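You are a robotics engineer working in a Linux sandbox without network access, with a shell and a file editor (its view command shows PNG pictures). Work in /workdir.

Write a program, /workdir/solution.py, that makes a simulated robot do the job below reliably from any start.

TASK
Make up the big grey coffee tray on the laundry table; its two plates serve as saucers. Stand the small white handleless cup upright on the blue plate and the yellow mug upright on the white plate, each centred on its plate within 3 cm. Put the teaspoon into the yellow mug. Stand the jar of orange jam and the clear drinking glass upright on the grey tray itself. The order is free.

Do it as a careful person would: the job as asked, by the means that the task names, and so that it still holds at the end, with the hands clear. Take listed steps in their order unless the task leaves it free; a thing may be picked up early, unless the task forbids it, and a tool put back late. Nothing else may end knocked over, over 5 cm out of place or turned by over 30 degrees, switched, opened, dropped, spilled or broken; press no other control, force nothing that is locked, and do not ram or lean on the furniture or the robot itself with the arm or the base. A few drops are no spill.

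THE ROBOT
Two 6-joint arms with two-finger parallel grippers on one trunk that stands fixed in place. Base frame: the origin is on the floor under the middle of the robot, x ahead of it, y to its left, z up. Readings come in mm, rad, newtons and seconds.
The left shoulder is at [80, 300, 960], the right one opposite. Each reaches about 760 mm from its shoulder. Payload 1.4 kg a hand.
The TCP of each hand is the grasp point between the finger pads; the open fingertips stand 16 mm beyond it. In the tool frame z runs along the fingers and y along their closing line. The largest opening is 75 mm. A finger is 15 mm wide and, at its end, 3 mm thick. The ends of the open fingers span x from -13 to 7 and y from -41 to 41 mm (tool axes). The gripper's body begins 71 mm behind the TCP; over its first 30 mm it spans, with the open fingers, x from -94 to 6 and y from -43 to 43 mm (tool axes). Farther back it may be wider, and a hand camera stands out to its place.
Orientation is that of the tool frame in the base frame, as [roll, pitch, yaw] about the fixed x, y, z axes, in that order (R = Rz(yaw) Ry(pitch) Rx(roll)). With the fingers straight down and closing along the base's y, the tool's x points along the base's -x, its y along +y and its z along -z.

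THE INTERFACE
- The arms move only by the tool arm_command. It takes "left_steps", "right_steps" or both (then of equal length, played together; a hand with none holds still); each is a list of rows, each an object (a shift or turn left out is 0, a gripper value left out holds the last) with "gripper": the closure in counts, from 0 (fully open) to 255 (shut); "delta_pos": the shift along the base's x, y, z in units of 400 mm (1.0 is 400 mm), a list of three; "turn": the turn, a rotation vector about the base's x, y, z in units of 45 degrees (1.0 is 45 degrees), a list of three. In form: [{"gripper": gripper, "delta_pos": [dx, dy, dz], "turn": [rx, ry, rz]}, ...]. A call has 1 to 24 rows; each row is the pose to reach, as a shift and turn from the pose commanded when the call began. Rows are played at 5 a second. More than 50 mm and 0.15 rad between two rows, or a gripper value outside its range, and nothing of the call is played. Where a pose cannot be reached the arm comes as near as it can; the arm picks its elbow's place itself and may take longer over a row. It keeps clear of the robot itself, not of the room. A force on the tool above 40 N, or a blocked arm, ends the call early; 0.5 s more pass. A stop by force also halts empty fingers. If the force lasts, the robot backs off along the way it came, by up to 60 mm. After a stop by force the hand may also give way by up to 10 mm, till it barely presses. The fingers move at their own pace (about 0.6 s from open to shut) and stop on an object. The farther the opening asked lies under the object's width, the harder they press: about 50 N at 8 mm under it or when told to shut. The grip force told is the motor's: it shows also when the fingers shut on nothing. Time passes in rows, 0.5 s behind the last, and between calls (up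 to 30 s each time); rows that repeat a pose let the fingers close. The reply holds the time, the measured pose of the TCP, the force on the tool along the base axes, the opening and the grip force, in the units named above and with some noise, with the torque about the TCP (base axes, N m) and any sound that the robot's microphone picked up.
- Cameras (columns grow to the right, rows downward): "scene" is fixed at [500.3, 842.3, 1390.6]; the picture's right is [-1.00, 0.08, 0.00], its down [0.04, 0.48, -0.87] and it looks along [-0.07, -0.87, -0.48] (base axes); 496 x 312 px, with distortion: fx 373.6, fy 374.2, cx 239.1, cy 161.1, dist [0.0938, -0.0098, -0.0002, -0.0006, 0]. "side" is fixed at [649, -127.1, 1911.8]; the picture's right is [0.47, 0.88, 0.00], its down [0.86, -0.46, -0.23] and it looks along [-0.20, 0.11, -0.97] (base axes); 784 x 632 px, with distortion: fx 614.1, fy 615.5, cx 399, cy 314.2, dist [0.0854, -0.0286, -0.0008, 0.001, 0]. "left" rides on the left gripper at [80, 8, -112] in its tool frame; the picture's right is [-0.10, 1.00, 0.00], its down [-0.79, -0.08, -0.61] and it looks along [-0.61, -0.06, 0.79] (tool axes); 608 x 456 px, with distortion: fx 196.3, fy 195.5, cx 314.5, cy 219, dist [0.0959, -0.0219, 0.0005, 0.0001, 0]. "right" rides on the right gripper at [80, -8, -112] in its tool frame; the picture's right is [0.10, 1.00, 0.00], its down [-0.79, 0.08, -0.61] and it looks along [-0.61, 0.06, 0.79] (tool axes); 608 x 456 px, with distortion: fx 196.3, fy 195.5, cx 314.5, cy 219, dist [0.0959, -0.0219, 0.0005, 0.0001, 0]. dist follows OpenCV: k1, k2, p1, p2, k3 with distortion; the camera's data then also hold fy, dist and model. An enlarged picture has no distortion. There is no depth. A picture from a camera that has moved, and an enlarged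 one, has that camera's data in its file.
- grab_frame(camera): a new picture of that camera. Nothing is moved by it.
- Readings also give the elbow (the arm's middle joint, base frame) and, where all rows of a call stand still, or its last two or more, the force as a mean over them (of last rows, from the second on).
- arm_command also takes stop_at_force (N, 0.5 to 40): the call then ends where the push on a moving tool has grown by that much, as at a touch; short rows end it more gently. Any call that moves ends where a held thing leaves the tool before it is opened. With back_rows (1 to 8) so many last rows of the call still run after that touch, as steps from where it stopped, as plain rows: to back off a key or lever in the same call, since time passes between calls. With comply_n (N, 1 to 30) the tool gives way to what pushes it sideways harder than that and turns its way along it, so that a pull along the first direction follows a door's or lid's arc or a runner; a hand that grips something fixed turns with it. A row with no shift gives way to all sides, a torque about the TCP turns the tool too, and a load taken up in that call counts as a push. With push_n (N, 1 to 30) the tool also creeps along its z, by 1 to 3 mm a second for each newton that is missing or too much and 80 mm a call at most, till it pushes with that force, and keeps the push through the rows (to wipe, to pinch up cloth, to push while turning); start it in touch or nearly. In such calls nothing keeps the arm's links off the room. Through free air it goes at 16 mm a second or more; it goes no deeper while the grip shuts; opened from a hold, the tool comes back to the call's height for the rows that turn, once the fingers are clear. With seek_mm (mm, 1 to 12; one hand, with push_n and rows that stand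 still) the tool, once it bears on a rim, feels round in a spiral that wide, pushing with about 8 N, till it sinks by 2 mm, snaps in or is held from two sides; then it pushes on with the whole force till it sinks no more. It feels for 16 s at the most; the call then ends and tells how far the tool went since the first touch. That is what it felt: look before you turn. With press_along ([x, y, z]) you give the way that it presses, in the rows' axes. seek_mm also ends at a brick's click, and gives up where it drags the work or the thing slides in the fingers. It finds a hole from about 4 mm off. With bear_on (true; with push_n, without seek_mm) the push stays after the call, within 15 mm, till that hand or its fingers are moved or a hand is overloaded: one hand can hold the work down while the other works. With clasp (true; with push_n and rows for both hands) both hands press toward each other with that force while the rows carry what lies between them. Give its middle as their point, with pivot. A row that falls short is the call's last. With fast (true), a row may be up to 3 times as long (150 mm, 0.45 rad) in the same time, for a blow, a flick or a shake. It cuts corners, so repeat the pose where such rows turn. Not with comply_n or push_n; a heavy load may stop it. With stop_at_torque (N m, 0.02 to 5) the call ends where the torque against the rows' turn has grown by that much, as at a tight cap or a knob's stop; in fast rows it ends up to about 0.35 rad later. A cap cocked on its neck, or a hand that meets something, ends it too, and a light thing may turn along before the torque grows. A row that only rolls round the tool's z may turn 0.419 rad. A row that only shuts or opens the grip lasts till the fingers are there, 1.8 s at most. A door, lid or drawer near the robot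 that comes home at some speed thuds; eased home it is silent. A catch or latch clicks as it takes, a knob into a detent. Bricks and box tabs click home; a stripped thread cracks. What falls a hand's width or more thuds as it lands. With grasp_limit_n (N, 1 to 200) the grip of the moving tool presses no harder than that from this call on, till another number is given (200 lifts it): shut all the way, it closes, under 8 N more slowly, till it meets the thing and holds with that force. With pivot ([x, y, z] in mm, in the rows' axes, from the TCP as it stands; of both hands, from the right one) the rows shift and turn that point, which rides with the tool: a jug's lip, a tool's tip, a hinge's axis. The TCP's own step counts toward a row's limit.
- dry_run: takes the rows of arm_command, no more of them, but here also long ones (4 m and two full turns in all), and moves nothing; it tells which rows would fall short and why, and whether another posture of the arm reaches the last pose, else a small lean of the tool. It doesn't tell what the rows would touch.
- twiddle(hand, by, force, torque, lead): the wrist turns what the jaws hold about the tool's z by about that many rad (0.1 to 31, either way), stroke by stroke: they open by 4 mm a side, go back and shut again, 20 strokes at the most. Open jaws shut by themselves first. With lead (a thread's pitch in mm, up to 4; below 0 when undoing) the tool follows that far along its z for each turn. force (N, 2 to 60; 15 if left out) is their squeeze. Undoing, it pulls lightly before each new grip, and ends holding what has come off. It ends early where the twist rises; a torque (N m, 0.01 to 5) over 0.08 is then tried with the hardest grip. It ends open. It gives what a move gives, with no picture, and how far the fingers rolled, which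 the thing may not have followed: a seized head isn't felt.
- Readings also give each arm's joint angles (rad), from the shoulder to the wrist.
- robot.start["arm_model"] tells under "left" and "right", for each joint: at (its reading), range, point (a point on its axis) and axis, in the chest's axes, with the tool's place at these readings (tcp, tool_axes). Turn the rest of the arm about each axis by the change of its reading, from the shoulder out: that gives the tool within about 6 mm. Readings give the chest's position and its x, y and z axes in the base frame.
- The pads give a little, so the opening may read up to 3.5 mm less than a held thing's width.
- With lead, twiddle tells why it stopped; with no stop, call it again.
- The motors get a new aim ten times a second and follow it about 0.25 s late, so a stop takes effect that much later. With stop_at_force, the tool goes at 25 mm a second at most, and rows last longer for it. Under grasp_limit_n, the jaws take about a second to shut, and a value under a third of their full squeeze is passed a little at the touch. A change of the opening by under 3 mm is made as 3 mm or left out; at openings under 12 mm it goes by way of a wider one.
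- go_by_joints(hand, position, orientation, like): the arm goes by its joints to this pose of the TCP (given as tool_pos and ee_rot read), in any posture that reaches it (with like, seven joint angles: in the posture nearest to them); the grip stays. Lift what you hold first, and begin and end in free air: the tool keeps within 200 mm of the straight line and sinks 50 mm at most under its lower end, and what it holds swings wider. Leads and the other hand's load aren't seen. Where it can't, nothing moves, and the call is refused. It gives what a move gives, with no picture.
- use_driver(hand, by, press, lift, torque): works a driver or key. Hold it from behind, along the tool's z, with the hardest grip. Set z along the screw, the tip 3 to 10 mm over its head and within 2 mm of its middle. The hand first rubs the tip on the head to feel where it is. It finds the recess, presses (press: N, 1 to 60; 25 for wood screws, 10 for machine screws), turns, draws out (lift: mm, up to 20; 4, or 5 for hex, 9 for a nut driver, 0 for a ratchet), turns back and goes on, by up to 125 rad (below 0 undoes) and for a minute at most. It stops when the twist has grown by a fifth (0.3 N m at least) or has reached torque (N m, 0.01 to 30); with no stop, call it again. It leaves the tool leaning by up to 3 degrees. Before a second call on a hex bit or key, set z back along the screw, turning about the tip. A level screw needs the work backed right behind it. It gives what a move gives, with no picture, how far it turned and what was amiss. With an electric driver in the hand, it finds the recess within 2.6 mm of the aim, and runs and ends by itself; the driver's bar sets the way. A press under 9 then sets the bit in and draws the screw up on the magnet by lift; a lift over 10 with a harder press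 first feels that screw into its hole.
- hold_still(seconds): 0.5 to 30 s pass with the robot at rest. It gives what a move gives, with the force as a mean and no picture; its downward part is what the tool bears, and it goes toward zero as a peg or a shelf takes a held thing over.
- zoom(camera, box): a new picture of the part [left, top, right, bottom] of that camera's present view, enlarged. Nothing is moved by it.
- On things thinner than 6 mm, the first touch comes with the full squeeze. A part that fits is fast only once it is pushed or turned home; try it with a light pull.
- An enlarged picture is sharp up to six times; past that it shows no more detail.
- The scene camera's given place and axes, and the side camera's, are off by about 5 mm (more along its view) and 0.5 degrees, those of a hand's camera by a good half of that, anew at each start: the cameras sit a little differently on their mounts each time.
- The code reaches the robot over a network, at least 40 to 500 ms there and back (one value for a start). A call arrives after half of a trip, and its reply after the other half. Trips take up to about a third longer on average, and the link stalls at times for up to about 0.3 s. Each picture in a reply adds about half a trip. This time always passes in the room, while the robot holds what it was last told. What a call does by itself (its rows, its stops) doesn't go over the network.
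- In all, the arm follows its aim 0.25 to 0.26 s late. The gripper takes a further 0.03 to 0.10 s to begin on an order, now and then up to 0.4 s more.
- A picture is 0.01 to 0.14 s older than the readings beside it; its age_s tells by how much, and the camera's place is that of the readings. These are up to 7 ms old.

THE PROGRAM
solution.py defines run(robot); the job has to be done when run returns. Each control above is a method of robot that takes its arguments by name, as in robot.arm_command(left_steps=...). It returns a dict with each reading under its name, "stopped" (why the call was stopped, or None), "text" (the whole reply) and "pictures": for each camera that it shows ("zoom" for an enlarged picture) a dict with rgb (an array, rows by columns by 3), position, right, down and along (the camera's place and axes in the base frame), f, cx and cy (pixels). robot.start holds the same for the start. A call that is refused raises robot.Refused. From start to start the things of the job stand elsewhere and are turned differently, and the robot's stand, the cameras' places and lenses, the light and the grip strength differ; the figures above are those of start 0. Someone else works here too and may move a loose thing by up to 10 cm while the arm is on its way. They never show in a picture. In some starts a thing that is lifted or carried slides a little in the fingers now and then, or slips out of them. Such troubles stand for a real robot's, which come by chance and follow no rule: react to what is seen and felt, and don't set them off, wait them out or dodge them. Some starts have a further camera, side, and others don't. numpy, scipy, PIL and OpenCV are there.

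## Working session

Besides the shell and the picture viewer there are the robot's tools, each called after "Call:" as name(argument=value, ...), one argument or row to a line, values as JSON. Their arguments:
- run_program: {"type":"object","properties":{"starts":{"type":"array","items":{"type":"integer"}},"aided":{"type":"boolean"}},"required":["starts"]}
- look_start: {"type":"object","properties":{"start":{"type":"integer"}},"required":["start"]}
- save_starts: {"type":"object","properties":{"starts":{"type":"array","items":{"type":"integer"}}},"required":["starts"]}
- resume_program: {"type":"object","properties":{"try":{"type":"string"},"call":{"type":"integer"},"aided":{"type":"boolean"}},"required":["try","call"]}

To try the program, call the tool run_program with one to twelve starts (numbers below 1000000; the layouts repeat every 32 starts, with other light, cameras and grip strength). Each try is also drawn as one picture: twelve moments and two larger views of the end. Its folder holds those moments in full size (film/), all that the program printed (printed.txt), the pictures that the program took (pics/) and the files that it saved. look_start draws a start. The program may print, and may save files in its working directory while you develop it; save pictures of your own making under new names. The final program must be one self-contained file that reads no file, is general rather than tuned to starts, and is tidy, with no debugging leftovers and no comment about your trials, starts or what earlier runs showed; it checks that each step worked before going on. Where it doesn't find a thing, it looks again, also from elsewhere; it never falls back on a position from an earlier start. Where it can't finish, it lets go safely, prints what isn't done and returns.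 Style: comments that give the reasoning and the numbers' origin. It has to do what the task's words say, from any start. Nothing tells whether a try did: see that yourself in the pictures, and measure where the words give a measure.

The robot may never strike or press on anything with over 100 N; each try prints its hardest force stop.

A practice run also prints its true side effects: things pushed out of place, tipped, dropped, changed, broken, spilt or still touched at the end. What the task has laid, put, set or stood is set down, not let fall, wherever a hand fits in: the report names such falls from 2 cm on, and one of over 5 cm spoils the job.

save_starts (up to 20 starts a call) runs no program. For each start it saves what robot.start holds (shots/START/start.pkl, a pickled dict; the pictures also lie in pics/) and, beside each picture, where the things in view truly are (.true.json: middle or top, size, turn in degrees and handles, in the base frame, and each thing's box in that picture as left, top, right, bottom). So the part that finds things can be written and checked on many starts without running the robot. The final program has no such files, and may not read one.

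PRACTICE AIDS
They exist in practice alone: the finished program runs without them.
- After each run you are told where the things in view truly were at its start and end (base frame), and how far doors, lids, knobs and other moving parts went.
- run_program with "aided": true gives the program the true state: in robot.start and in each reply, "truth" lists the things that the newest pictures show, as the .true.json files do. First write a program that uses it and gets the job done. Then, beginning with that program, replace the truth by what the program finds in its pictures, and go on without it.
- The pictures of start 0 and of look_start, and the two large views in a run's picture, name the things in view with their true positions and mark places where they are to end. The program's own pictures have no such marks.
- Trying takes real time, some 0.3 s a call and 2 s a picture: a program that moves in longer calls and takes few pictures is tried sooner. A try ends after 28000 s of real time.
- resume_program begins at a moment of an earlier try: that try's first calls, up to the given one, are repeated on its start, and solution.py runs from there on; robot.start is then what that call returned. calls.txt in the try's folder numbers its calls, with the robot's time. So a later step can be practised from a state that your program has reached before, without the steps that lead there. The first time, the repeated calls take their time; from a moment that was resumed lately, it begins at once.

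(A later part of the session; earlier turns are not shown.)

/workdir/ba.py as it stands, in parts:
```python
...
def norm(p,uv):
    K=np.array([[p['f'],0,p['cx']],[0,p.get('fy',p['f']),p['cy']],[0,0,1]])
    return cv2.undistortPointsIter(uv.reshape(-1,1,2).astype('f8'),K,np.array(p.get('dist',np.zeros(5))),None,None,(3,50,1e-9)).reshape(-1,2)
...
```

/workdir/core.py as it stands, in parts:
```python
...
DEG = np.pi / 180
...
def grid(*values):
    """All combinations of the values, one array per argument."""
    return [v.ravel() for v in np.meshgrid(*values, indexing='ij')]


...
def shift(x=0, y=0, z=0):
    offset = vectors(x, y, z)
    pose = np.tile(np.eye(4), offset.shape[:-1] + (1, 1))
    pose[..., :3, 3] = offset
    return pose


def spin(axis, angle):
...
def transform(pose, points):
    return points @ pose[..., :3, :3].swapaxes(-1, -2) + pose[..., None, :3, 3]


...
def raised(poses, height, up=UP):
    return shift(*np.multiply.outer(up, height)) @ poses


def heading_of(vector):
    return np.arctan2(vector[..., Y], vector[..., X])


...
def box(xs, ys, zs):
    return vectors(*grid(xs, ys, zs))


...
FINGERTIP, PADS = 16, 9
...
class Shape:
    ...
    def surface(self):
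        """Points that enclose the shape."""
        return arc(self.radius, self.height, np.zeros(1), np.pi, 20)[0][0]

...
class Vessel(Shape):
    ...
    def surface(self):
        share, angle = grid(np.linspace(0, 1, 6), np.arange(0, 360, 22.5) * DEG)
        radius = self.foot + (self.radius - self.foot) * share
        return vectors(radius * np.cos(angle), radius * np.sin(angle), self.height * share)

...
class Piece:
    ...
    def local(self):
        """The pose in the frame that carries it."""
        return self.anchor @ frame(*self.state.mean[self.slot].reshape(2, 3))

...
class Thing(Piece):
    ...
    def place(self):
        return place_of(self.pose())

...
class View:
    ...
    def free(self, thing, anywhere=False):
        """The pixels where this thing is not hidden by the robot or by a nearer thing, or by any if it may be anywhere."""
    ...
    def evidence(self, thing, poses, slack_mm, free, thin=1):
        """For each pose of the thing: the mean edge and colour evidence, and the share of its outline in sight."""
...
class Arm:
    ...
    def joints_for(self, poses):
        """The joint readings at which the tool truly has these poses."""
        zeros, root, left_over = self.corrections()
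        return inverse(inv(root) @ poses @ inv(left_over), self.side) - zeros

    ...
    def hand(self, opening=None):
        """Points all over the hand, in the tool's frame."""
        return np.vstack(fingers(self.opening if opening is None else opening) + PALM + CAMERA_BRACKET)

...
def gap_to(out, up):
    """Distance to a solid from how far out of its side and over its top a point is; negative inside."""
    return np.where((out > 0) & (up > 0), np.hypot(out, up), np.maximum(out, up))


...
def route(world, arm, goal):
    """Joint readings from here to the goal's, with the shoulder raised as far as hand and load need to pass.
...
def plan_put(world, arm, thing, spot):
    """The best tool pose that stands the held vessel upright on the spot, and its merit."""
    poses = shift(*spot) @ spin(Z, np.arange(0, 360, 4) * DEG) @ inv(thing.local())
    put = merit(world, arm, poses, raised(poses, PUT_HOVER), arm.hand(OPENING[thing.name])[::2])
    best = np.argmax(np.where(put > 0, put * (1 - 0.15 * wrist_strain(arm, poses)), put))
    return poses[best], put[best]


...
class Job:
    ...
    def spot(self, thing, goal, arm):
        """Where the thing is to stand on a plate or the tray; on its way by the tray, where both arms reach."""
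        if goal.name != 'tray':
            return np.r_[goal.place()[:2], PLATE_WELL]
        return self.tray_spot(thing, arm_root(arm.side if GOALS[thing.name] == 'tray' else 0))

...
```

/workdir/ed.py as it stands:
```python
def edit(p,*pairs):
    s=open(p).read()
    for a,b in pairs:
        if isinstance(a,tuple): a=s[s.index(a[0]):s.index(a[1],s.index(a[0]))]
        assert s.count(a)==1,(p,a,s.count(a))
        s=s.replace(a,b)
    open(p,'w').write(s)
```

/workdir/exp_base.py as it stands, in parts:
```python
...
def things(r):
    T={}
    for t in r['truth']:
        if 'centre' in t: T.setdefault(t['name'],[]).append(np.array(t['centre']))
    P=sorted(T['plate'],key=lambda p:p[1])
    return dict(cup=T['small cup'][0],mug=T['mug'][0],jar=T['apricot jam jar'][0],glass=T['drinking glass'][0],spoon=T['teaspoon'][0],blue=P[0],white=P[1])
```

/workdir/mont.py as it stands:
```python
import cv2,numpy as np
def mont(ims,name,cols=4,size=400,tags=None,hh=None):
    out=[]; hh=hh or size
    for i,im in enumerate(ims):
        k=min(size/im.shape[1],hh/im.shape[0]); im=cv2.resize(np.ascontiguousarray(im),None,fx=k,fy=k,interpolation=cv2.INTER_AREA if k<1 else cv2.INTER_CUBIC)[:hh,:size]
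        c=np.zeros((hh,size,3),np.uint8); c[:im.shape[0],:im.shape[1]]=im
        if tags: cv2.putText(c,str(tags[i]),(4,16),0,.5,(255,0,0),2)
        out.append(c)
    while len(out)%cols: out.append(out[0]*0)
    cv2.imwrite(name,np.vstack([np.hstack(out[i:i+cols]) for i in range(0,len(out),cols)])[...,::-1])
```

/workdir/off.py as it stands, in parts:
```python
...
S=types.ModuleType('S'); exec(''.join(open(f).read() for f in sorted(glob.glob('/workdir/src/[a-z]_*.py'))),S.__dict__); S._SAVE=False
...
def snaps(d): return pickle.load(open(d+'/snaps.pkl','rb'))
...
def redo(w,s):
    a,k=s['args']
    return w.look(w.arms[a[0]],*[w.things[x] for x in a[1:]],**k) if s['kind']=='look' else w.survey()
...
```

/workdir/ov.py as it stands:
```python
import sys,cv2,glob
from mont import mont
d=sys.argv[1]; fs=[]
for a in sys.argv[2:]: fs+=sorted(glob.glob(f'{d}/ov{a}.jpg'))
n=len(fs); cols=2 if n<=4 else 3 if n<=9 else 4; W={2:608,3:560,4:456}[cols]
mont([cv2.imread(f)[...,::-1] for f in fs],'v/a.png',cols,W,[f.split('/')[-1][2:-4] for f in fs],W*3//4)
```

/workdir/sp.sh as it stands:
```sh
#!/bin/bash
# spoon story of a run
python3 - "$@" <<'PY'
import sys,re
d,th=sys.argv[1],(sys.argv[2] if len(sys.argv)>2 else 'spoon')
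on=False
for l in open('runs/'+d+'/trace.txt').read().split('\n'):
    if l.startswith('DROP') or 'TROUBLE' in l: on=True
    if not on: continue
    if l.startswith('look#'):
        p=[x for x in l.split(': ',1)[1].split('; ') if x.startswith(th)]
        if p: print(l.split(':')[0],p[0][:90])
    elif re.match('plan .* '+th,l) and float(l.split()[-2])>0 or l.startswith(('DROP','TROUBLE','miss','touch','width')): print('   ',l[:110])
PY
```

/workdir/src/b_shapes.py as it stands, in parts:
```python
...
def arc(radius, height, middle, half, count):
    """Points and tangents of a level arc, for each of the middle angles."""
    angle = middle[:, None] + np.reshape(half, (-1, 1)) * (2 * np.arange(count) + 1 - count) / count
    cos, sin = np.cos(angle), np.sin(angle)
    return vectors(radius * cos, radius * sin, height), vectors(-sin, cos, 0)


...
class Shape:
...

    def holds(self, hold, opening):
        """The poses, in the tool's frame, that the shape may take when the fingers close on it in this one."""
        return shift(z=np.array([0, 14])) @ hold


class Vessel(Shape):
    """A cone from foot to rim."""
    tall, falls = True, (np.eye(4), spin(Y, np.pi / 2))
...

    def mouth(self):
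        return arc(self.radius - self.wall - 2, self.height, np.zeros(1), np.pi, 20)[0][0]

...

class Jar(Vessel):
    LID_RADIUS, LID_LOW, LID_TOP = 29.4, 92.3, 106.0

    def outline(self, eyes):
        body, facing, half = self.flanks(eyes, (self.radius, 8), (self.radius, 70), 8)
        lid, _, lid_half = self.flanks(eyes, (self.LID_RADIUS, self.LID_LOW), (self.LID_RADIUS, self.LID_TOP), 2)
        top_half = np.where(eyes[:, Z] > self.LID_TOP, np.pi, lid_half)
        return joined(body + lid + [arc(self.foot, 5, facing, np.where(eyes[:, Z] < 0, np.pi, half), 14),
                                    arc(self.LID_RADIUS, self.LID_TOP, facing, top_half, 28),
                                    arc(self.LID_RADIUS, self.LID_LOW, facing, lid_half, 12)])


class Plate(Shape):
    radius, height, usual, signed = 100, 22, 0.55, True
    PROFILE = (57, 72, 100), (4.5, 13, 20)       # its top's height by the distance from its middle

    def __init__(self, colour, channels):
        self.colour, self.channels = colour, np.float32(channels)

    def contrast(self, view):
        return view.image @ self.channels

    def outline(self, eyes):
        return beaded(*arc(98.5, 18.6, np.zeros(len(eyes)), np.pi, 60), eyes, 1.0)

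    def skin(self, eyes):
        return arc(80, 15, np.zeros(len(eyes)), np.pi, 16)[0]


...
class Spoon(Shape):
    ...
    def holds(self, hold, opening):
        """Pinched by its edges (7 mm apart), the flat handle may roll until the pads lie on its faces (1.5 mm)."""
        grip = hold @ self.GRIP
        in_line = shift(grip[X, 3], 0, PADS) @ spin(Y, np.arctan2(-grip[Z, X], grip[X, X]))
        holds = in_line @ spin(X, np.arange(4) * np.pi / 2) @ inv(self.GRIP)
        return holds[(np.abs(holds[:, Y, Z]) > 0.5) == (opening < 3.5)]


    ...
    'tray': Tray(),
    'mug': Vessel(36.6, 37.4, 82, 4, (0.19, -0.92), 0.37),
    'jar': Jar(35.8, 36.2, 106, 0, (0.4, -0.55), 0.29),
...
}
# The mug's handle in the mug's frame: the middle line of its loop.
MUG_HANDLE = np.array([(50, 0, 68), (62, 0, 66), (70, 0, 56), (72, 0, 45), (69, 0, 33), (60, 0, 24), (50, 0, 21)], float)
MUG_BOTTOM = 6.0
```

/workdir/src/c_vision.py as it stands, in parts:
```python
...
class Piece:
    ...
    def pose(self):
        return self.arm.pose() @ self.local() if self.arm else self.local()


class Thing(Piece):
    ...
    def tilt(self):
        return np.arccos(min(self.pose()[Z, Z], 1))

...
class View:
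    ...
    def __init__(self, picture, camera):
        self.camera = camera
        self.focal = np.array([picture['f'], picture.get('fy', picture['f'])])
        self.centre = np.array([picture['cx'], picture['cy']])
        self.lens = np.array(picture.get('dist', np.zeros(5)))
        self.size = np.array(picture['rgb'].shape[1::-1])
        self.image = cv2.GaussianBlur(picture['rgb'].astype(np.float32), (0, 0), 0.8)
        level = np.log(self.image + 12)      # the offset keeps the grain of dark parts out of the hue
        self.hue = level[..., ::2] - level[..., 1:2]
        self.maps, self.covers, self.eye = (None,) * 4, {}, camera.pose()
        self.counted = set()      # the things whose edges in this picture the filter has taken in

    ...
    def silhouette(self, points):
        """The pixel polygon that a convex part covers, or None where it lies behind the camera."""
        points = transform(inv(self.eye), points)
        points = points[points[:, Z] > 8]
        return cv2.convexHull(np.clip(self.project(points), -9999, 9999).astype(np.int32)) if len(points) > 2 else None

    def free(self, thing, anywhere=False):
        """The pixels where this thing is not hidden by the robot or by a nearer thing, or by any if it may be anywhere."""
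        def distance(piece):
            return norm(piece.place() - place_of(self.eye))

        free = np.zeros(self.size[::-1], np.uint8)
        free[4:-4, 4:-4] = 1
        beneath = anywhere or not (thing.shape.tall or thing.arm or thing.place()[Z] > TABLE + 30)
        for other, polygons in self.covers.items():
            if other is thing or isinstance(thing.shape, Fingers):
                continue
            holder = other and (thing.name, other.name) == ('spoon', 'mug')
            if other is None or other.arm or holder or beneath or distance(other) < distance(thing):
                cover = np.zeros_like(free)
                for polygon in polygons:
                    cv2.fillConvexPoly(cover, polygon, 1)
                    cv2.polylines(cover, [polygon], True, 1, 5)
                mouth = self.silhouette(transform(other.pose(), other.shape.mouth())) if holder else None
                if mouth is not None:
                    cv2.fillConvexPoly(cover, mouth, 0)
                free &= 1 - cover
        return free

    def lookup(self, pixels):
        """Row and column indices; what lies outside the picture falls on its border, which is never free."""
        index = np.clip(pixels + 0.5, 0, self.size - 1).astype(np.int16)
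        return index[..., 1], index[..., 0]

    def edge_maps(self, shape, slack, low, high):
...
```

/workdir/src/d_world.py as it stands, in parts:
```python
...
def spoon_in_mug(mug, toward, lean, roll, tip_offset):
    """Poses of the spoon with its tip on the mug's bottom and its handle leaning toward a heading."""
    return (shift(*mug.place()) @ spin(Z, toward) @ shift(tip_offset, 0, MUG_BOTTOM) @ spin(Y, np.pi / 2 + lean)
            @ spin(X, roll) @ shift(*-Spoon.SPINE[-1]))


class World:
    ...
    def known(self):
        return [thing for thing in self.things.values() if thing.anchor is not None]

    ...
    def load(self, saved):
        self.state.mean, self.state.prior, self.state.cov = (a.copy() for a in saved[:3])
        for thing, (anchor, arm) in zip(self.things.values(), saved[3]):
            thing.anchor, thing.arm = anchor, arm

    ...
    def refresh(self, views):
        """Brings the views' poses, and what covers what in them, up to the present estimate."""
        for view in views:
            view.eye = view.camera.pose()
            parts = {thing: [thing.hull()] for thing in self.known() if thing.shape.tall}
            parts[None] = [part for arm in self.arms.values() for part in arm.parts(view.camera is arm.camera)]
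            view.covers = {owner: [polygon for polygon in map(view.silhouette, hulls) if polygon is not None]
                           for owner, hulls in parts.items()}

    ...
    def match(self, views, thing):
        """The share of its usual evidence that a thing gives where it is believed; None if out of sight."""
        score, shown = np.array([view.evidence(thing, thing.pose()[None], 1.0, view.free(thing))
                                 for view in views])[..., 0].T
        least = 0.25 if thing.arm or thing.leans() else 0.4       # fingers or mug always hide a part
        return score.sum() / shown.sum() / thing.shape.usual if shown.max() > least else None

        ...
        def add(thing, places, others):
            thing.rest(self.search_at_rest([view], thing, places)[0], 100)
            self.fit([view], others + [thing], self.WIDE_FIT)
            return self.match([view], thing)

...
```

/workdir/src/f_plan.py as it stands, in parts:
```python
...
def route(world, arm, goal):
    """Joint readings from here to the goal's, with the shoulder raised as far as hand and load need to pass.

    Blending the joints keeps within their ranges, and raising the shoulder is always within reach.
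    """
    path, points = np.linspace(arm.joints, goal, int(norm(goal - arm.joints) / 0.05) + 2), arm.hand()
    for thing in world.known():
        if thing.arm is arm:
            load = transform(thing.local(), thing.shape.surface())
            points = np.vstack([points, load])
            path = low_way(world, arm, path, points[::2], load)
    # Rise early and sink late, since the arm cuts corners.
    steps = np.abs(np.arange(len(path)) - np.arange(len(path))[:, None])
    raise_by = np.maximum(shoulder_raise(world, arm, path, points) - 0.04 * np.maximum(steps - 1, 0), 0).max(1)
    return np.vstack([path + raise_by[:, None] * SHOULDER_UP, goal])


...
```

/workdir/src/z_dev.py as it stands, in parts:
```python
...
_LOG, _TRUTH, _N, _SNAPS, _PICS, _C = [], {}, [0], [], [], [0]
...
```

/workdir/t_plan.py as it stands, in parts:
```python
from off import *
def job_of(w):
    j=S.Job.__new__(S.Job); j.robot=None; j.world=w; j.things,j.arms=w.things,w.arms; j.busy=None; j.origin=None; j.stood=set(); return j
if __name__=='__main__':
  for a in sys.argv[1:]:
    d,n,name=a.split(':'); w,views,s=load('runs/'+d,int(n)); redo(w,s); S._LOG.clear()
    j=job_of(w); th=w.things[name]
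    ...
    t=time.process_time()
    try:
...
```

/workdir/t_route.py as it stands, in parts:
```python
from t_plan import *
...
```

View /workdir/v/a.png

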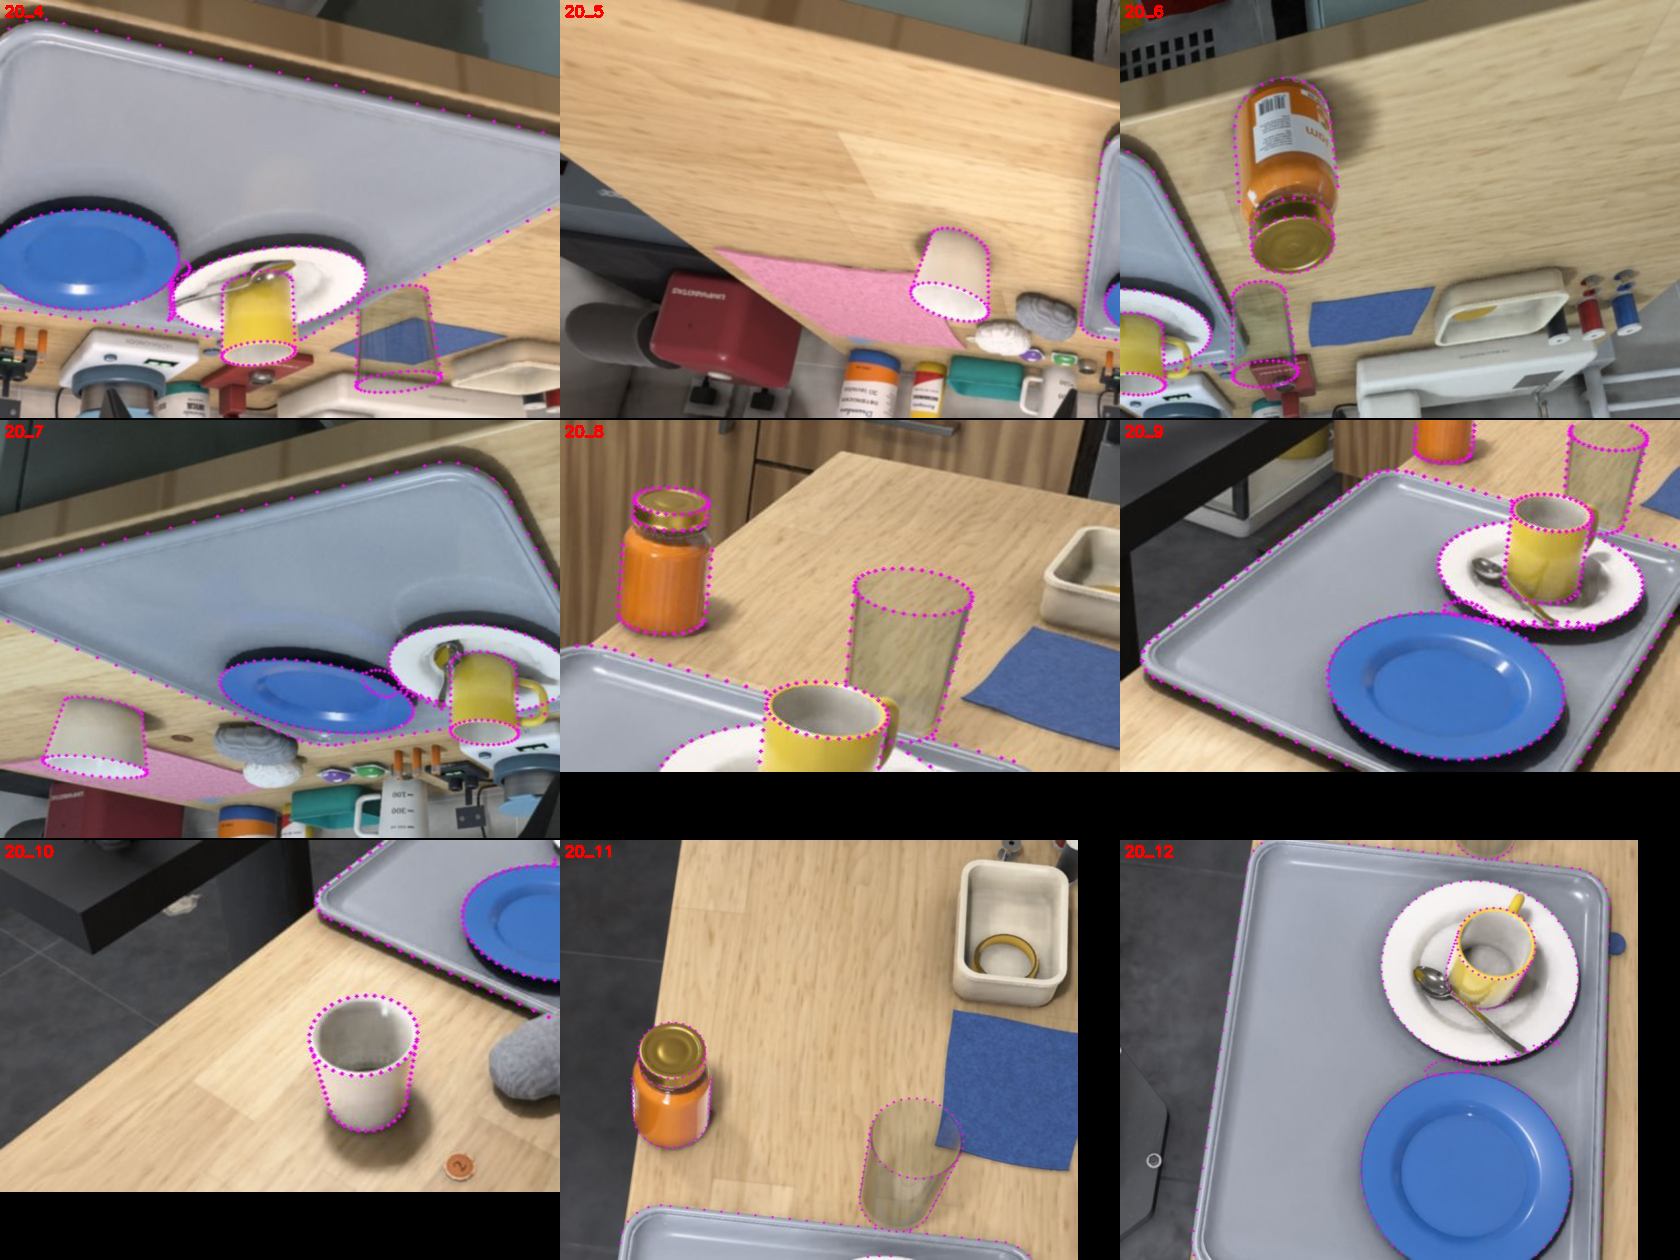

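```bash
cd /workdir; python3 - <<'EOF'
from ed import edit
edit('src/b_shapes.py',
("""    PROFILE = (57, 72, 100), (4.5, 13, 20)       # its top's height by the distance from its middle
""","""    PROFILE = (57, 72, 100), (4.5, 13, 20)       # its top's height by the distance from its middle
    RIM = arc(99, 19, np.zeros(1), np.pi, 60)[0][0]
"""))
edit('src/c_vision.py',
("""        self.maps, self.covers, self.eye = (None,) * 4, {}, camera.pose()
""","""        self.maps, self.covers, self.plates, self.eye = (None,) * 4, {}, [], camera.pose()
"""),
("""                free &= 1 - cover
        return free
""","""                free &= 1 - cover
        if thing.name == 'spoon' and not thing.arm:       # two rims side by side would pass for its handle
            for plate in self.plates:
                rim = self.silhouette(transform(plate.pose(), Plate.RIM))
                if rim is not None:
                    cv2.polylines(free, [rim], True, 0, int(6 * self.focal[0] / distance(plate)) + 1)
        return free
"""))
edit('src/d_world.py',
("""            view.eye = view.camera.pose()
            parts = {""","""            view.eye = view.camera.pose()
            view.plates = [thing for thing in self.known() if isinstance(thing.shape, Plate)]
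            parts = {"""))
EOF
cat > t13.py <<'EOF'
from off import *
th=sys.argv[1]
for a in sys.argv[2:]:
    d,ns=a.split(':')
    for n in ns.split(','):
        w,views,s=load('runs/'+d,int(n)); S._LOG.clear(); t=time.process_time()
        try: redo(w,s)
        except KeyError as e: print(d,n,'no picture',e); continue
        l=S._LOG[-1]; p=[x for x in l.split(': ',1)[1].split('; ') if x.startswith(th)]
        print(d,n,s['kind'],'%.0fs'%(time.process_time()-t),p,'tilt %.0f/%s'%(w.things[th].tilt()/DEG,s['truth'][th].get('tilt')),[x[8:] for x in S._LOG if x.startswith('best_of')][-1:] if '-' else '')
EOF
python3 t13.py spoon 022_start97:12,20,26 022_start101:12,13,17,22,27 2>&1 | sed "s/[\"']//g" | cut -c1-220
```

```text
022_start97 12 survey 38s [spoon 1.16[-5,2,0]] tilt 8/12 [[0.43, 0.41, 0.40, 1.17, 0.42, 0.39, 0.39, 0.46, 0.92, 0.46, 0.41, 0.41, 1.11, 0.91, 0.97, 0.46, 0.40, 0.45, 0.20, 0.38, 0.13]]
022_start97 20 survey 38s [spoon 1.17[-5,0,0]] tilt 8/12 [[0.44, 0.45, 0.41, 1.17, 0.40, 0.38, 0.94, 0.43, 0.39, 0.45, 0.41, 0.44, 1.08, 0.95, 0.90, 1.17, 0.90, 0.79, 0.24, 0.26, 0.09]]
022_start97 26 survey 15s [spoon 1.18[-5,0,0]] tilt 8/12 [[0.11, 0.93, 0.93, 0.37, 0.38, 0.33, 0.20, 1.15, 0.88, 0.87, 0.21, 0.30, 0.42]]
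022_start101 12 survey 34s [spoon 0.94[-1,-2,0]] tilt 18/13 [[0.87, 0.74, 0.68, 0.87, 0.87, 0.75, 0.80, 0.73, 0.70, 0.92, 0.76, 0.82, 0.91, 0.83, 0.83, 0.93, 0.84, 0.88, 0.31, 0.21, 0.25]]
022_start101 13 look 1s [spoon 0.93[-1,-2,0]] tilt 18/13 []
022_start101 17 look 7s [spoon 0.62[-3,-6,2]] tilt 95/18 [[0.72, 0.74, 0.26, 0.22, 0.78, 0.62, 0.67, 0.43, 0.66, 0.45, 0.26, 0.30, 0.28]]
022_start101 22 look 7s [spoon 0.24!LOST[-7,-4,6]] tilt 61/18 [[0.39, 0.25, 0.25, 0.22, 0.39, 0.35, -0.02, 0.47, 0.25, 0.28, 0.35, 0.35, 0.38]]
022_start101 27 look 7s [spoon 0.11!LOST[-9,-4,6]] tilt 30/18 [[0.24, 0.18, 0.19, 0.22, 0.37, 0.33, 0.33, 0.43, 0.28, 0.38, 0.33, 0.21, 0.30]]
```

```bash
cd /workdir; python3 ov.py runs/022_start101 12_12 14_0 15_0 17_3 20_4 26_12 >/dev/null; grep -A12 "look#14 " runs/022_start101/trace.txt | grep '^  c' | cut -c1-100 | head -12
```

```text
  c106 t192 l rows5 [-3.8, 1.4, -30.5] pos[528.4, -0.9, 910.1] F[-7.0, 3.8, -0.2] w43.7 g0  
  c107 t193 l rows3 [-1.0, 2.1, -11.5] pos[528.6, -0.3, 901.9] F[-0.4, 0.9, 2.4] w43.7 g0  
  c108 t194 l rows3 [-1.2, 1.5, -7.3] pos[532.5, -1.7, 901.1] F[2.6, -0.3, 2.1] w43.7 g1  
  c109 t196 l rows3 [-5.0, 3.0, -6.5] pos[532.0, -1.2, 900.3] F[-3.0, 2.2, 0.7] w43.7 g0  
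  c110 t198 l rows3 [-4.5, 2.5, -5.7] pos[531.8, -0.5, 900.2] F[0.1, 0.1, 2.4] w43.7 g0  
  c111 t199 l rows3 [-4.3, 1.8, -5.6] pos[532.0, 0.1, 899.7] F[1.1, -0.3, 4.5] w43.7 g1  
  c112 t200 l rows3 [-4.5, 1.2, -5.1] pos[532.0, 0.4, 899.0] F[-0.3, 1.0, 4.3] w43.7 g0  
  c113 t202 l rows4 [-4.5, 0.9, -5.3] pos[531.4, 0.1, 899.0] F[0.9, 0.3, 5.2] w43.8 g1  
  c114 t204 l rows4 [-3.9, 1.2, -5.1] pos[530.9, -0.2, 898.8] F[0.8, -0.6, 5.7] w43.8 g0  
  c115 t206 l rows4 [-3.4, 1.5, -5.1] pos[531.1, -0.2, 898.1] F[0.0, 1.8, 6.6] w43.8 g1  
  c116 t207 l rows4 [-3.6, 1.5, -4.7] pos[531.4, -0.1, 897.7] F[1.7, 1.0, 7.1] w43.8 g1  
  c117 t209 l rows5 [0.2, 0.1, 10.3] pos[530.1, -0.0, 898.8] F[0.9, 1.5, 4.0] w43.7 g0  
```

View /workdir/v/a.png

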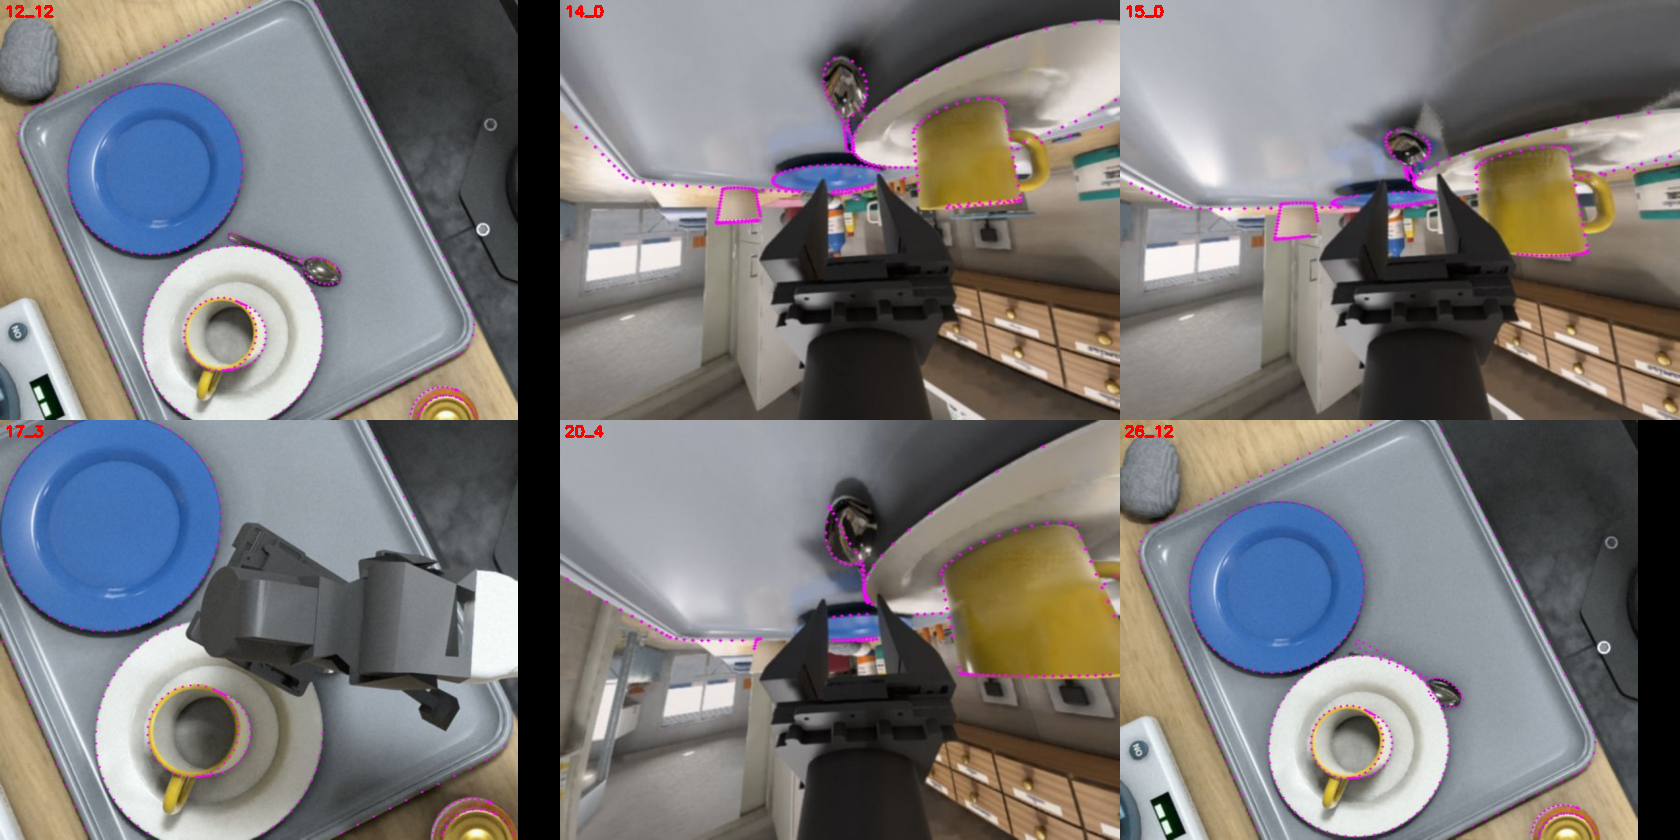

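```bash
cd /workdir; ./sp.sh 022_start98 glass | tail -32; python3 - <<'EOF'
L=open('/workdir/runs/022_start98/trace.txt').read().split('\n')
for i,l in enumerate(L):
    if 'glass is not seen' in l: print('\n'.join(x[:200] for x in L[i-3:i]))
EOF
```

```text
look#34 left n=1 glass 0.92[0,-1,0]
    miss [-3.01  0.55 -3.99]
    width jar 60.2
look#36 left n=1 glass 0.99[0,-1,0]
    touch 0.58 2
    plan right glass -1 60 72 0.46 0.46
    plan left glass 1 25 344 1.0 1.0
look#40 left n=2 glass 1.12[0,-1,0]
look#41 left n=2 glass 1.15[0,-1,0]
look#42 left n=2 glass 1.03[0,-1,0]
    miss [ 0.14 -0.63 -0.01]
    width glass 5.0
look#43 left n=2 glass 1.18[0,-1,0] HELD tilt 2.2(2) at [38.0, 33.0, 90.0]
look#44 left n=6 glass 0.16!LOST[6,0,28] HELD tilt 0.0(9) at [38.0, 33.0, 90.0]
    TROUBLE the glass is not seen where it should be
look#45 left n=6 glass 0.09!LOST[7,0,28] HELD tilt 0.5(9) at [38.0, 33.0, 90.0]
    TROUBLE the glass is not seen where it should be
    touch 8.46 4
look#46 None n=14 glass 1.32[0,-2,0]
    plan right glass -1 60 72 0.45 0.45
    plan left glass 1 25 344 1.0 1.0
look#47 left n=2 glass 1.19[0,-2,0]
look#48 left n=2 glass 1.17[0,-2,0]
look#49 left n=2 glass 1.04[0,-2,0]
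    miss [-0.7   0.04 -0.  ]
    width glass 5.0
look#50 left n=2 glass 1.20[-1,-2,1] HELD tilt 2.8(3) at [37.0, 33.0, 90.0]
look#51 left n=2 glass 1.05[0,-3,1] HELD tilt 0.2(1) at [37.0, 33.0, 90.0]
    touch 1.34 2
look#52 left n=2 glass 1.02[1,-3,1] HELD tilt 0.3(2) at [37.0, 33.0, 90.0]
look#53 left n=2 glass 1.08[0,-3,0]
look#54 None n=14 glass 1.21[0,-2,0]
best_of ['0.32', '0.42', '0.43', '0.39']
best_of ['0.36', '0.34', '0.40', '0.37']
look#44 left n=6: white 1.12; tray 0.98; mug 0.79[3,-3,0]; jar 1.07[1,-2,2]; glass 0.16!LOST[6,0,28] HELD tilt 0.0(9) at [38.0, 33.0, 90.0]; spoon 0.76[1,-3,-2]
best_of ['0.31', '0.53', '0.34', '0.37']
best_of ['0.31', '0.38', '0.44', '0.51']
look#45 left n=6: white 1.11; tray 0.98; mug 0.80[3,-4,0]; jar 1.11[1,-2,2]; glass 0.09!LOST[7,0,28] HELD tilt 0.5(9) at [38.0, 33.0, 90.0]; spoon 0.85[1,-3,-2]
```

```bash
cd /workdir; awk '/look#43 /,/look#46 /' runs/022_start98/trace.txt | grep '^  c' | cut -c1-100 | head -8; python3 ov.py runs/022_start98 43_0 44_1 44_2 44_3 44_4 44_5 >/dev/null
```

```text
  c245 t323 l rows12 [-128.6, -175.6, 17.1] pos[334.4, 26.1, 999.4] F[3.9, -3.1, 0.6] w2.9 g53  
  c254 t331 l rows6 [-0.1, 0.7, 34.8] pos[332.5, 27.6, 1034.5] F[-3.1, 4.2, -5.0] w2.9 g54  
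  c255 t332 l rows4 [-3.7, -4.6, -35.6] pos[329.3, 24.2, 999.3] F[-1.3, 1.5, -2.2] w2.9 g54  
  c264 t340 l rows6 [0.0, 0.7, 35.0] pos[329.5, 22.6, 1033.6] F[-3.2, 3.7, -4.7] w2.9 g54  
  c265 t343 l rows12 [130.1, 177.6, -39.4] pos[457.6, 197.1, 999.3] F[1.1, -0.2, 0.6] w2.9 g54  
  c266 t344 l rows4 [2.0, 2.9, -21.9] pos[461.4, 196.3, 980.8] F[0.9, -1.6, 2.8] w2.9 g54  
  c267 t346 l rows3 [-1.8, 3.6, -13.4] pos[463.1, 195.8, 980.5] F[1.3, -2.6, 6.8] w2.9 g54  
  c268 t347 l rows4 [-3.5, 4.1, -13.1] pos[462.7, 195.8, 979.2] F[0.1, -3.9, 9.9] w2.9 g54  
```

View /workdir/v/a.png

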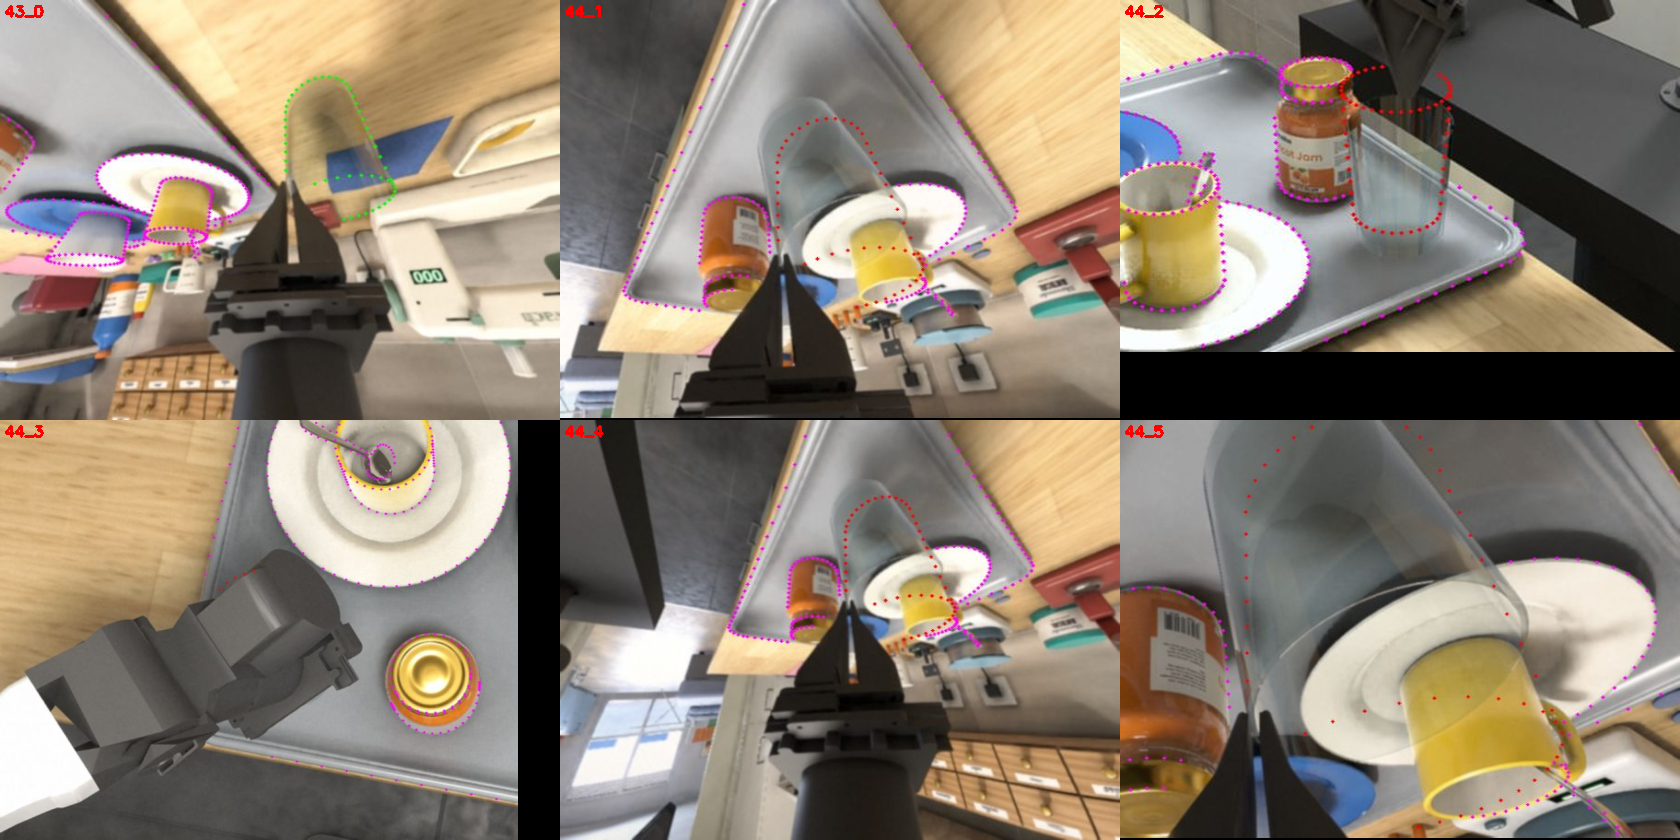

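```bash
cd /workdir; python3 - <<'EOF'
from ed import edit
edit('src/b_shapes.py',
('''        """The poses, in the tool's frame, that the shape may take when the fingers close on it in this one."""
        return shift(z=np.array([0, 14])) @ hold
''','''        """The poses, in the tool's frame, that the shape may take when the fingers close on it in this one."""
        raise NotImplementedError
'''),
('''    def mouth(self):
''','''    def holds(self, hold, opening):
        """It may slide down until only the fingertips hold its rim, and then tip to either side."""
        slide, tip = grid((0, 11, 22), np.array([-8, 0, 8]) * DEG)
        return shift(z=FINGERTIP) @ spin(X, tip) @ shift(z=-FINGERTIP) @ hold @ shift(z=-slide)

    def mouth(self):
'''))
EOF
python3 t13.py glass 022_start98:44,45 021_start87:33,34,35 2>&1 | sed "s/[\"']//g" | cut -c1-220
```

```text
022_start98 44 look 4s [glass 1.19[1,-3,1] HELD tilt 9.3(9) at [49.0, 17.0, 113.0]] tilt 9/9 [[0.30, 1.18, 0.61, 0.91]]
022_start98 45 look 4s [glass 1.20[0,-3,2] HELD tilt 9.4(9) at [50.0, 17.0, 113.0]] tilt 9/9 [[0.33, 1.18, 0.53, 0.47]]
021_start87 33 no picture right
021_start87 34 no picture right
021_start87 35 no picture right
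```

```bash
cd /workdir; python3 - <<'EOF'
import pickle,glob,numpy as np
n=0
for d in sorted(glob.glob('runs/01[4-8]_*')+glob.glob('runs/02[0-2]_*')):
    try: st,sn,p=pickle.load(open(d+'/snaps.pkl','rb'))
    except Exception: continue
    n+=1; out=[]; first={}; touched=set()
    for s in sn:
        for k,(a,arm,l) in s['things'].items():
            if arm: touched.add(k)
        for k,t in s['truth'].items():
            if k in touched: continue
            c=np.array(t['centre'])
            if k in first and np.linalg.norm(c-first[k])>12: out.append('%s@%d by %s'%(k,s['n'],(c-first[k]).round()[:2]))
            first[k]=c
    if out: print(d[5:],out)
print(n)
EOF
```

```text
014_start4 ['glass@1 by [-53.  -2.]']
015_start10 ['mug@2 by [47. 60.]']
015_start11 ['spoon@16 by [  4. -90.]']
016_start18 ['mug@2 by [-82. -14.]']
017_start20 ['cup@16 by [-43.  66.]']
018_start22 ['glass@5 by [27. -7.]']
018_start37 ['spoon@9 by [-27. -72.]']
018_start4 ['glass@1 by [-54.  -9.]']
020_start73 ['cup@16 by [-68. -35.]']
020_start77 ['spoon@19 by [ 41. -34.]']
020_start79 ['spoon@9 by [  1. -98.]']
020_start82 ['mug@2 by [57. -7.]']
022_start97 ['glass@5 by [13. -9.]']
022_start99 ['glass@1 by [30. -3.]']
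56
```

```bash
cd /workdir; cat > t_brush.py <<'EOF'
from t_plan import *
for a in sys.argv[1:]:
    d,n=a.split(':'); n=int(n)
    start,sn,pics=snaps('runs/'+d)
    print(d,[(s['n'],np.round(s['truth']['glass']['centre'][:2]).tolist()) for s in sn[:9]])
    w,views,s=load('runs/'+d,n); redo(w,s); j=job_of(w); th=w.things['mug']; arm=th.arm; gl=w.things['glass']
    print('mug heading %.0f'%(S.heading_of(th.pose()[:3,0])/DEG),'truth',s['truth']['mug'].get('turn'),s['truth']['mug'].get('turned'),'mug',th.place().round(),'glass',gl.place().round())
    put,q=S.plan_put(w,arm,th,j.spot(th,w.things['white plate'],arm)); path=S.route(w,arm,arm.joints_for(S.raised(put,S.PUT_HOVER)))
    P=arm.pose(path)
    def gap(pts):
        Q=S.transform(P,pts); return S.gap_to(norm(Q[...,:2]-gl.place()[:2],axis=-1)-40,Q[...,2]-965).min(1)
    print(' hand  ',gap(arm.hand()).round().astype(int).tolist())
    print(' body  ',gap(S.transform(th.local(),th.shape.surface())).round().astype(int).tolist())
    print(' handle',gap(S.transform(th.local(),S.MUG_HANDLE)).round().astype(int).tolist())
EOF
python3 t_brush.py 022_start97:4 018_start22:4
```

```text
022_start97 [(0, [616.0, 225.0]), (1, [616.0, 225.0]), (2, [616.0, 225.0]), (3, [616.0, 225.0]), (4, [616.0, 225.0]), (5, [629.0, 216.0]), (6, [629.0, 216.0]), (7, [629.0, 216.0]), (8, [629.0, 216.0])]
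mug heading 90 truth None None mug [586. 371. 884.] glass [614. 226. 860.]
 hand   [64, 70, 79, 90, 91, 96, 87, 95, 89, 84, 86, 84, 80, 77, 91, 85, 86, 87, 90, 90, 79, 85, 90, 95, 98, 106, 119, 122, 120]
 body   [72, 74, 80, 89, 87, 87, 76, 80, 70, 60, 49, 40, 32, 25, 39, 34, 31, 30, 29, 31, 22, 28, 29, 37, 51, 70, 93, 103, 103]
 handle [157, 159, 164, 169, 165, 163, 151, 151, 140, 129, 117, 107, 96, 85, 93, 85, 77, 70, 64, 60, 38, 36, 18, 10, 17, 36, 59, 72, 71]
018_start22 [(0, [602.0, 324.0]), (1, [602.0, 324.0]), (2, [602.0, 324.0]), (3, [602.0, 324.0]), (4, [602.0, 324.0]), (5, [629.0, 317.0]), (6, [629.0, 317.0]), (7, [629.0, 317.0]), (8, [629.0, 317.0])]
mug heading 90 truth None None mug [593. 427. 881.] glass [606. 327. 860.]
 hand   [53, 70, 90, 107, 114, 114, 106, 103, 87, 74, 64, 58, 54, 52, 52, 51, 36, 29, 33, 44, 56, 62, 73, 69]
 body   [25, 23, 24, 30, 27, 29, 22, 30, 26, 23, 22, 21, 23, 26, 31, 37, 31, 32, 40, 52, 69, 89, 103, 103]
 handle [111, 108, 108, 110, 103, 96, 84, 78, 66, 55, 45, 35, 24, 14, 8, 6, -4, 8, 31, 58, 86, 115, 131, 130]
```

```bash
cd /workdir; python3 - <<'EOF'
from ed import edit
import re
edit('src/b_shapes.py',
('''class Jar(Vessel):''','''class Mug(Vessel):
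    BOTTOM = 6.0
    # The middle line of the handle's loop, which is 12 mm thick.
    HANDLE = np.array([(50, 0, 68), (62, 0, 66), (70, 0, 56), (72, 0, 45), (69, 0, 33), (60, 0, 24), (50, 0, 21)], float)

    def bulk(self):
        return np.vstack([self.surface(), *(self.HANDLE[1::2] + corner for corner in box(*[(-6, 6)] * 3))])


class Jar(Vessel):'''),
('''    def holds(self, hold, opening):
        """The poses, in the tool's frame''','''    def bulk(self):
        """Points that enclose the shape and what sticks out of it."""
        return self.surface()

    def holds(self, hold, opening):
        """The poses, in the tool's frame'''),
("'mug': Vessel(","'mug': Mug("),
(("# The mug's handle in the mug's frame","MUG_BOTTOM = 6.0"),""),
("MUG_BOTTOM = 6.0\n",""))
for f in 'cdefg':
    import glob
    p=glob.glob(f'src/{f}_*.py')[0]; s=open(p).read()
    open(p,'w').write(s.replace('MUG_HANDLE','Mug.HANDLE').replace('MUG_BOTTOM','Mug.BOTTOM'))
edit('src/f_plan.py',("load = transform(thing.local(), thing.shape.surface())","load = transform(thing.local(), thing.shape.bulk())"))
edit('src/d_world.py',
("""        score, shown = np.array([view.evidence(thing, thing.pose()[None], 1.0, view.free(thing))
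                                 for view in views])[..., 0].T
""","""        score, shown = np.reshape([view.evidence(thing, thing.pose()[None], 1.0, view.free(thing))
                                   for view in views], (-1, 2)).T
"""),
("if shown.max() > least else None","if (shown > least).any() else None"))
EOF
sed -i 's/S.MUG_HANDLE/S.Mug.HANDLE/' t_brush.py; python3 t_brush.py 022_start97:4 018_start22:4 | grep -v '^0'; python3 t_route.py 018_start16 018_start37 018_start22 018_start35 018_start4 018_start40 020_start77 2>&1 | grep -A1 -E 'mug|jar' | cut -c1-140 | grep -v '^--'
```

```text
mug heading 90 truth None None mug [586. 371. 884.] glass [614. 226. 860.]
 hand   [64, 70, 79, 90, 91, 96, 87, 95, 89, 84, 86, 84, 80, 77, 91, 85, 86, 87, 90, 90, 79, 85, 95, 105, 112, 113, 108, 118, 119, 122, 120]
 body   [72, 74, 80, 89, 87, 87, 76, 80, 70, 60, 49, 40, 32, 25, 39, 34, 31, 30, 29, 31, 22, 28, 36, 46, 51, 63, 65, 85, 93, 103, 103]
 handle [157, 159, 164, 169, 165, 163, 151, 151, 140, 129, 117, 107, 96, 85, 93, 85, 77, 70, 64, 60, 38, 36, 36, 37, 29, 31, 31, 50, 59, 72, 71]
mug heading 90 truth None None mug [593. 427. 881.] glass [606. 327. 860.]
 hand   [53, 70, 90, 107, 114, 114, 106, 103, 87, 92, 83, 78, 76, 80, 80, 80, 80, 81, 64, 57, 61, 70, 65, 72, 73, 69]
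 body   [25, 23, 24, 30, 27, 29, 22, 30, 26, 43, 41, 41, 42, 44, 47, 52, 58, 65, 62, 62, 68, 78, 80, 97, 103, 103]
 handle [111, 108, 108, 110, 103, 96, 84, 78, 66, 72, 63, 52, 42, 34, 29, 28, 30, 34, 28, 38, 56, 80, 90, 118, 131, 130]
018_start16 mug left q1.00 0.5s n 33 maxlow 95 maxtilt 6 room 0.27
     (507,398,28) (545,345,38) (575,285,45) (599,205,93) (604,135,60) (597,65,48) (580,-5,43)
018_start16 jar left q1.00 0.3s n 33 maxlow 51 maxtilt 1 room 0.34
     (354,194,23) (379,156,46) (396,115,43) (412,62,50) (418,16,50) (417,-31,47) (409,-76,39)
018_start37 mug left q1.00 0.8s n 35 maxlow 132 maxtilt 9 room 0.25
     (486,390,21) (529,352,35) (575,298,121) (607,235,128) (625,178,129) (635,106,59) (632,46,43)
018_start37 jar left q1.00 0.3s n 24 maxlow 46 maxtilt 1 room 0.34
     (461,231,36) (472,199,43) (481,154,43) (485,107,44) (482,58,43) (472,10,39) (460,-26,39)
018_start22 mug left q0.88 0.5s n 19 maxlow 132 maxtilt 10 room 0.18
     (595,424,120) (613,378,127) (627,331,128) (636,282,128) (641,232,123) (640,182,63) (635,149,44)
018_start22 jar left q1.00 0.2s n 23 maxlow 45 maxtilt 1 room 0.43
     (425,413,24) (447,373,25) (472,314,41) (484,249,42) (486,198,40) (478,130,38) (465,78,39)
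018_start35 mug left q1.00 0.9s n 33 maxlow 49 maxtilt 2 room 0.38
     (493,364,24) (578,334,31) (606,284,44) (609,219,44) (582,169,47) (585,108,49) (578,45,43)
018_start35 jar left q1.00 0.4s n 26 maxlow 45 maxtilt 1 room 0.44
     (398,258,22) (399,221,41) (411,179,45) (417,133,43) (417,86,41) (410,37,41) (409,-25,39)
018_start4 mug left q1.00 0.6s n 29 maxlow 70 maxtilt 4 room 0.21
     (613,348,22) (626,313,41) (639,264,54) (646,210,64) (648,163,69) (644,100,66) (635,47,44)
018_start4 jar left q1.00 0.4s n 32 maxlow 109 maxtilt 10 room 0.33
     (415,275,22) (449,229,102) (450,184,85) (461,132,46) (467,76,47) (463,18,45) (464,-52,39)
018_start40 mug left q1.00 0.5s n 25 maxlow 76 maxtilt 3 room 0.23
     (614,379,25) (653,328,35) (669,270,74) (655,213,72) (654,152,71) (644,90,52) (632,43,43)
018_start40 jar left q1.00 0.3s n 32 maxlow 49 maxtilt 1 room 0.26
     (411,290,23) (440,247,35) (463,198,44) (477,144,48) (482,88,49) (477,30,46) (462,-28,39)
020_start77 mug left q1.00 0.6s n 29 maxlow 114 maxtilt 8 room 0.28
     (535,417,30) (569,365,66) (596,291,62) (612,211,94) (613,145,114) (599,62,49) (579,-3,43)
020_start77 jar left q1.00 0.5s n 33 maxlow 48 maxtilt 1 room 0.33
     (388,266,21) (414,220,31) (414,176,41) (426,111,47) (425,54,48) (415,-4,45) (407,-75,39)
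```

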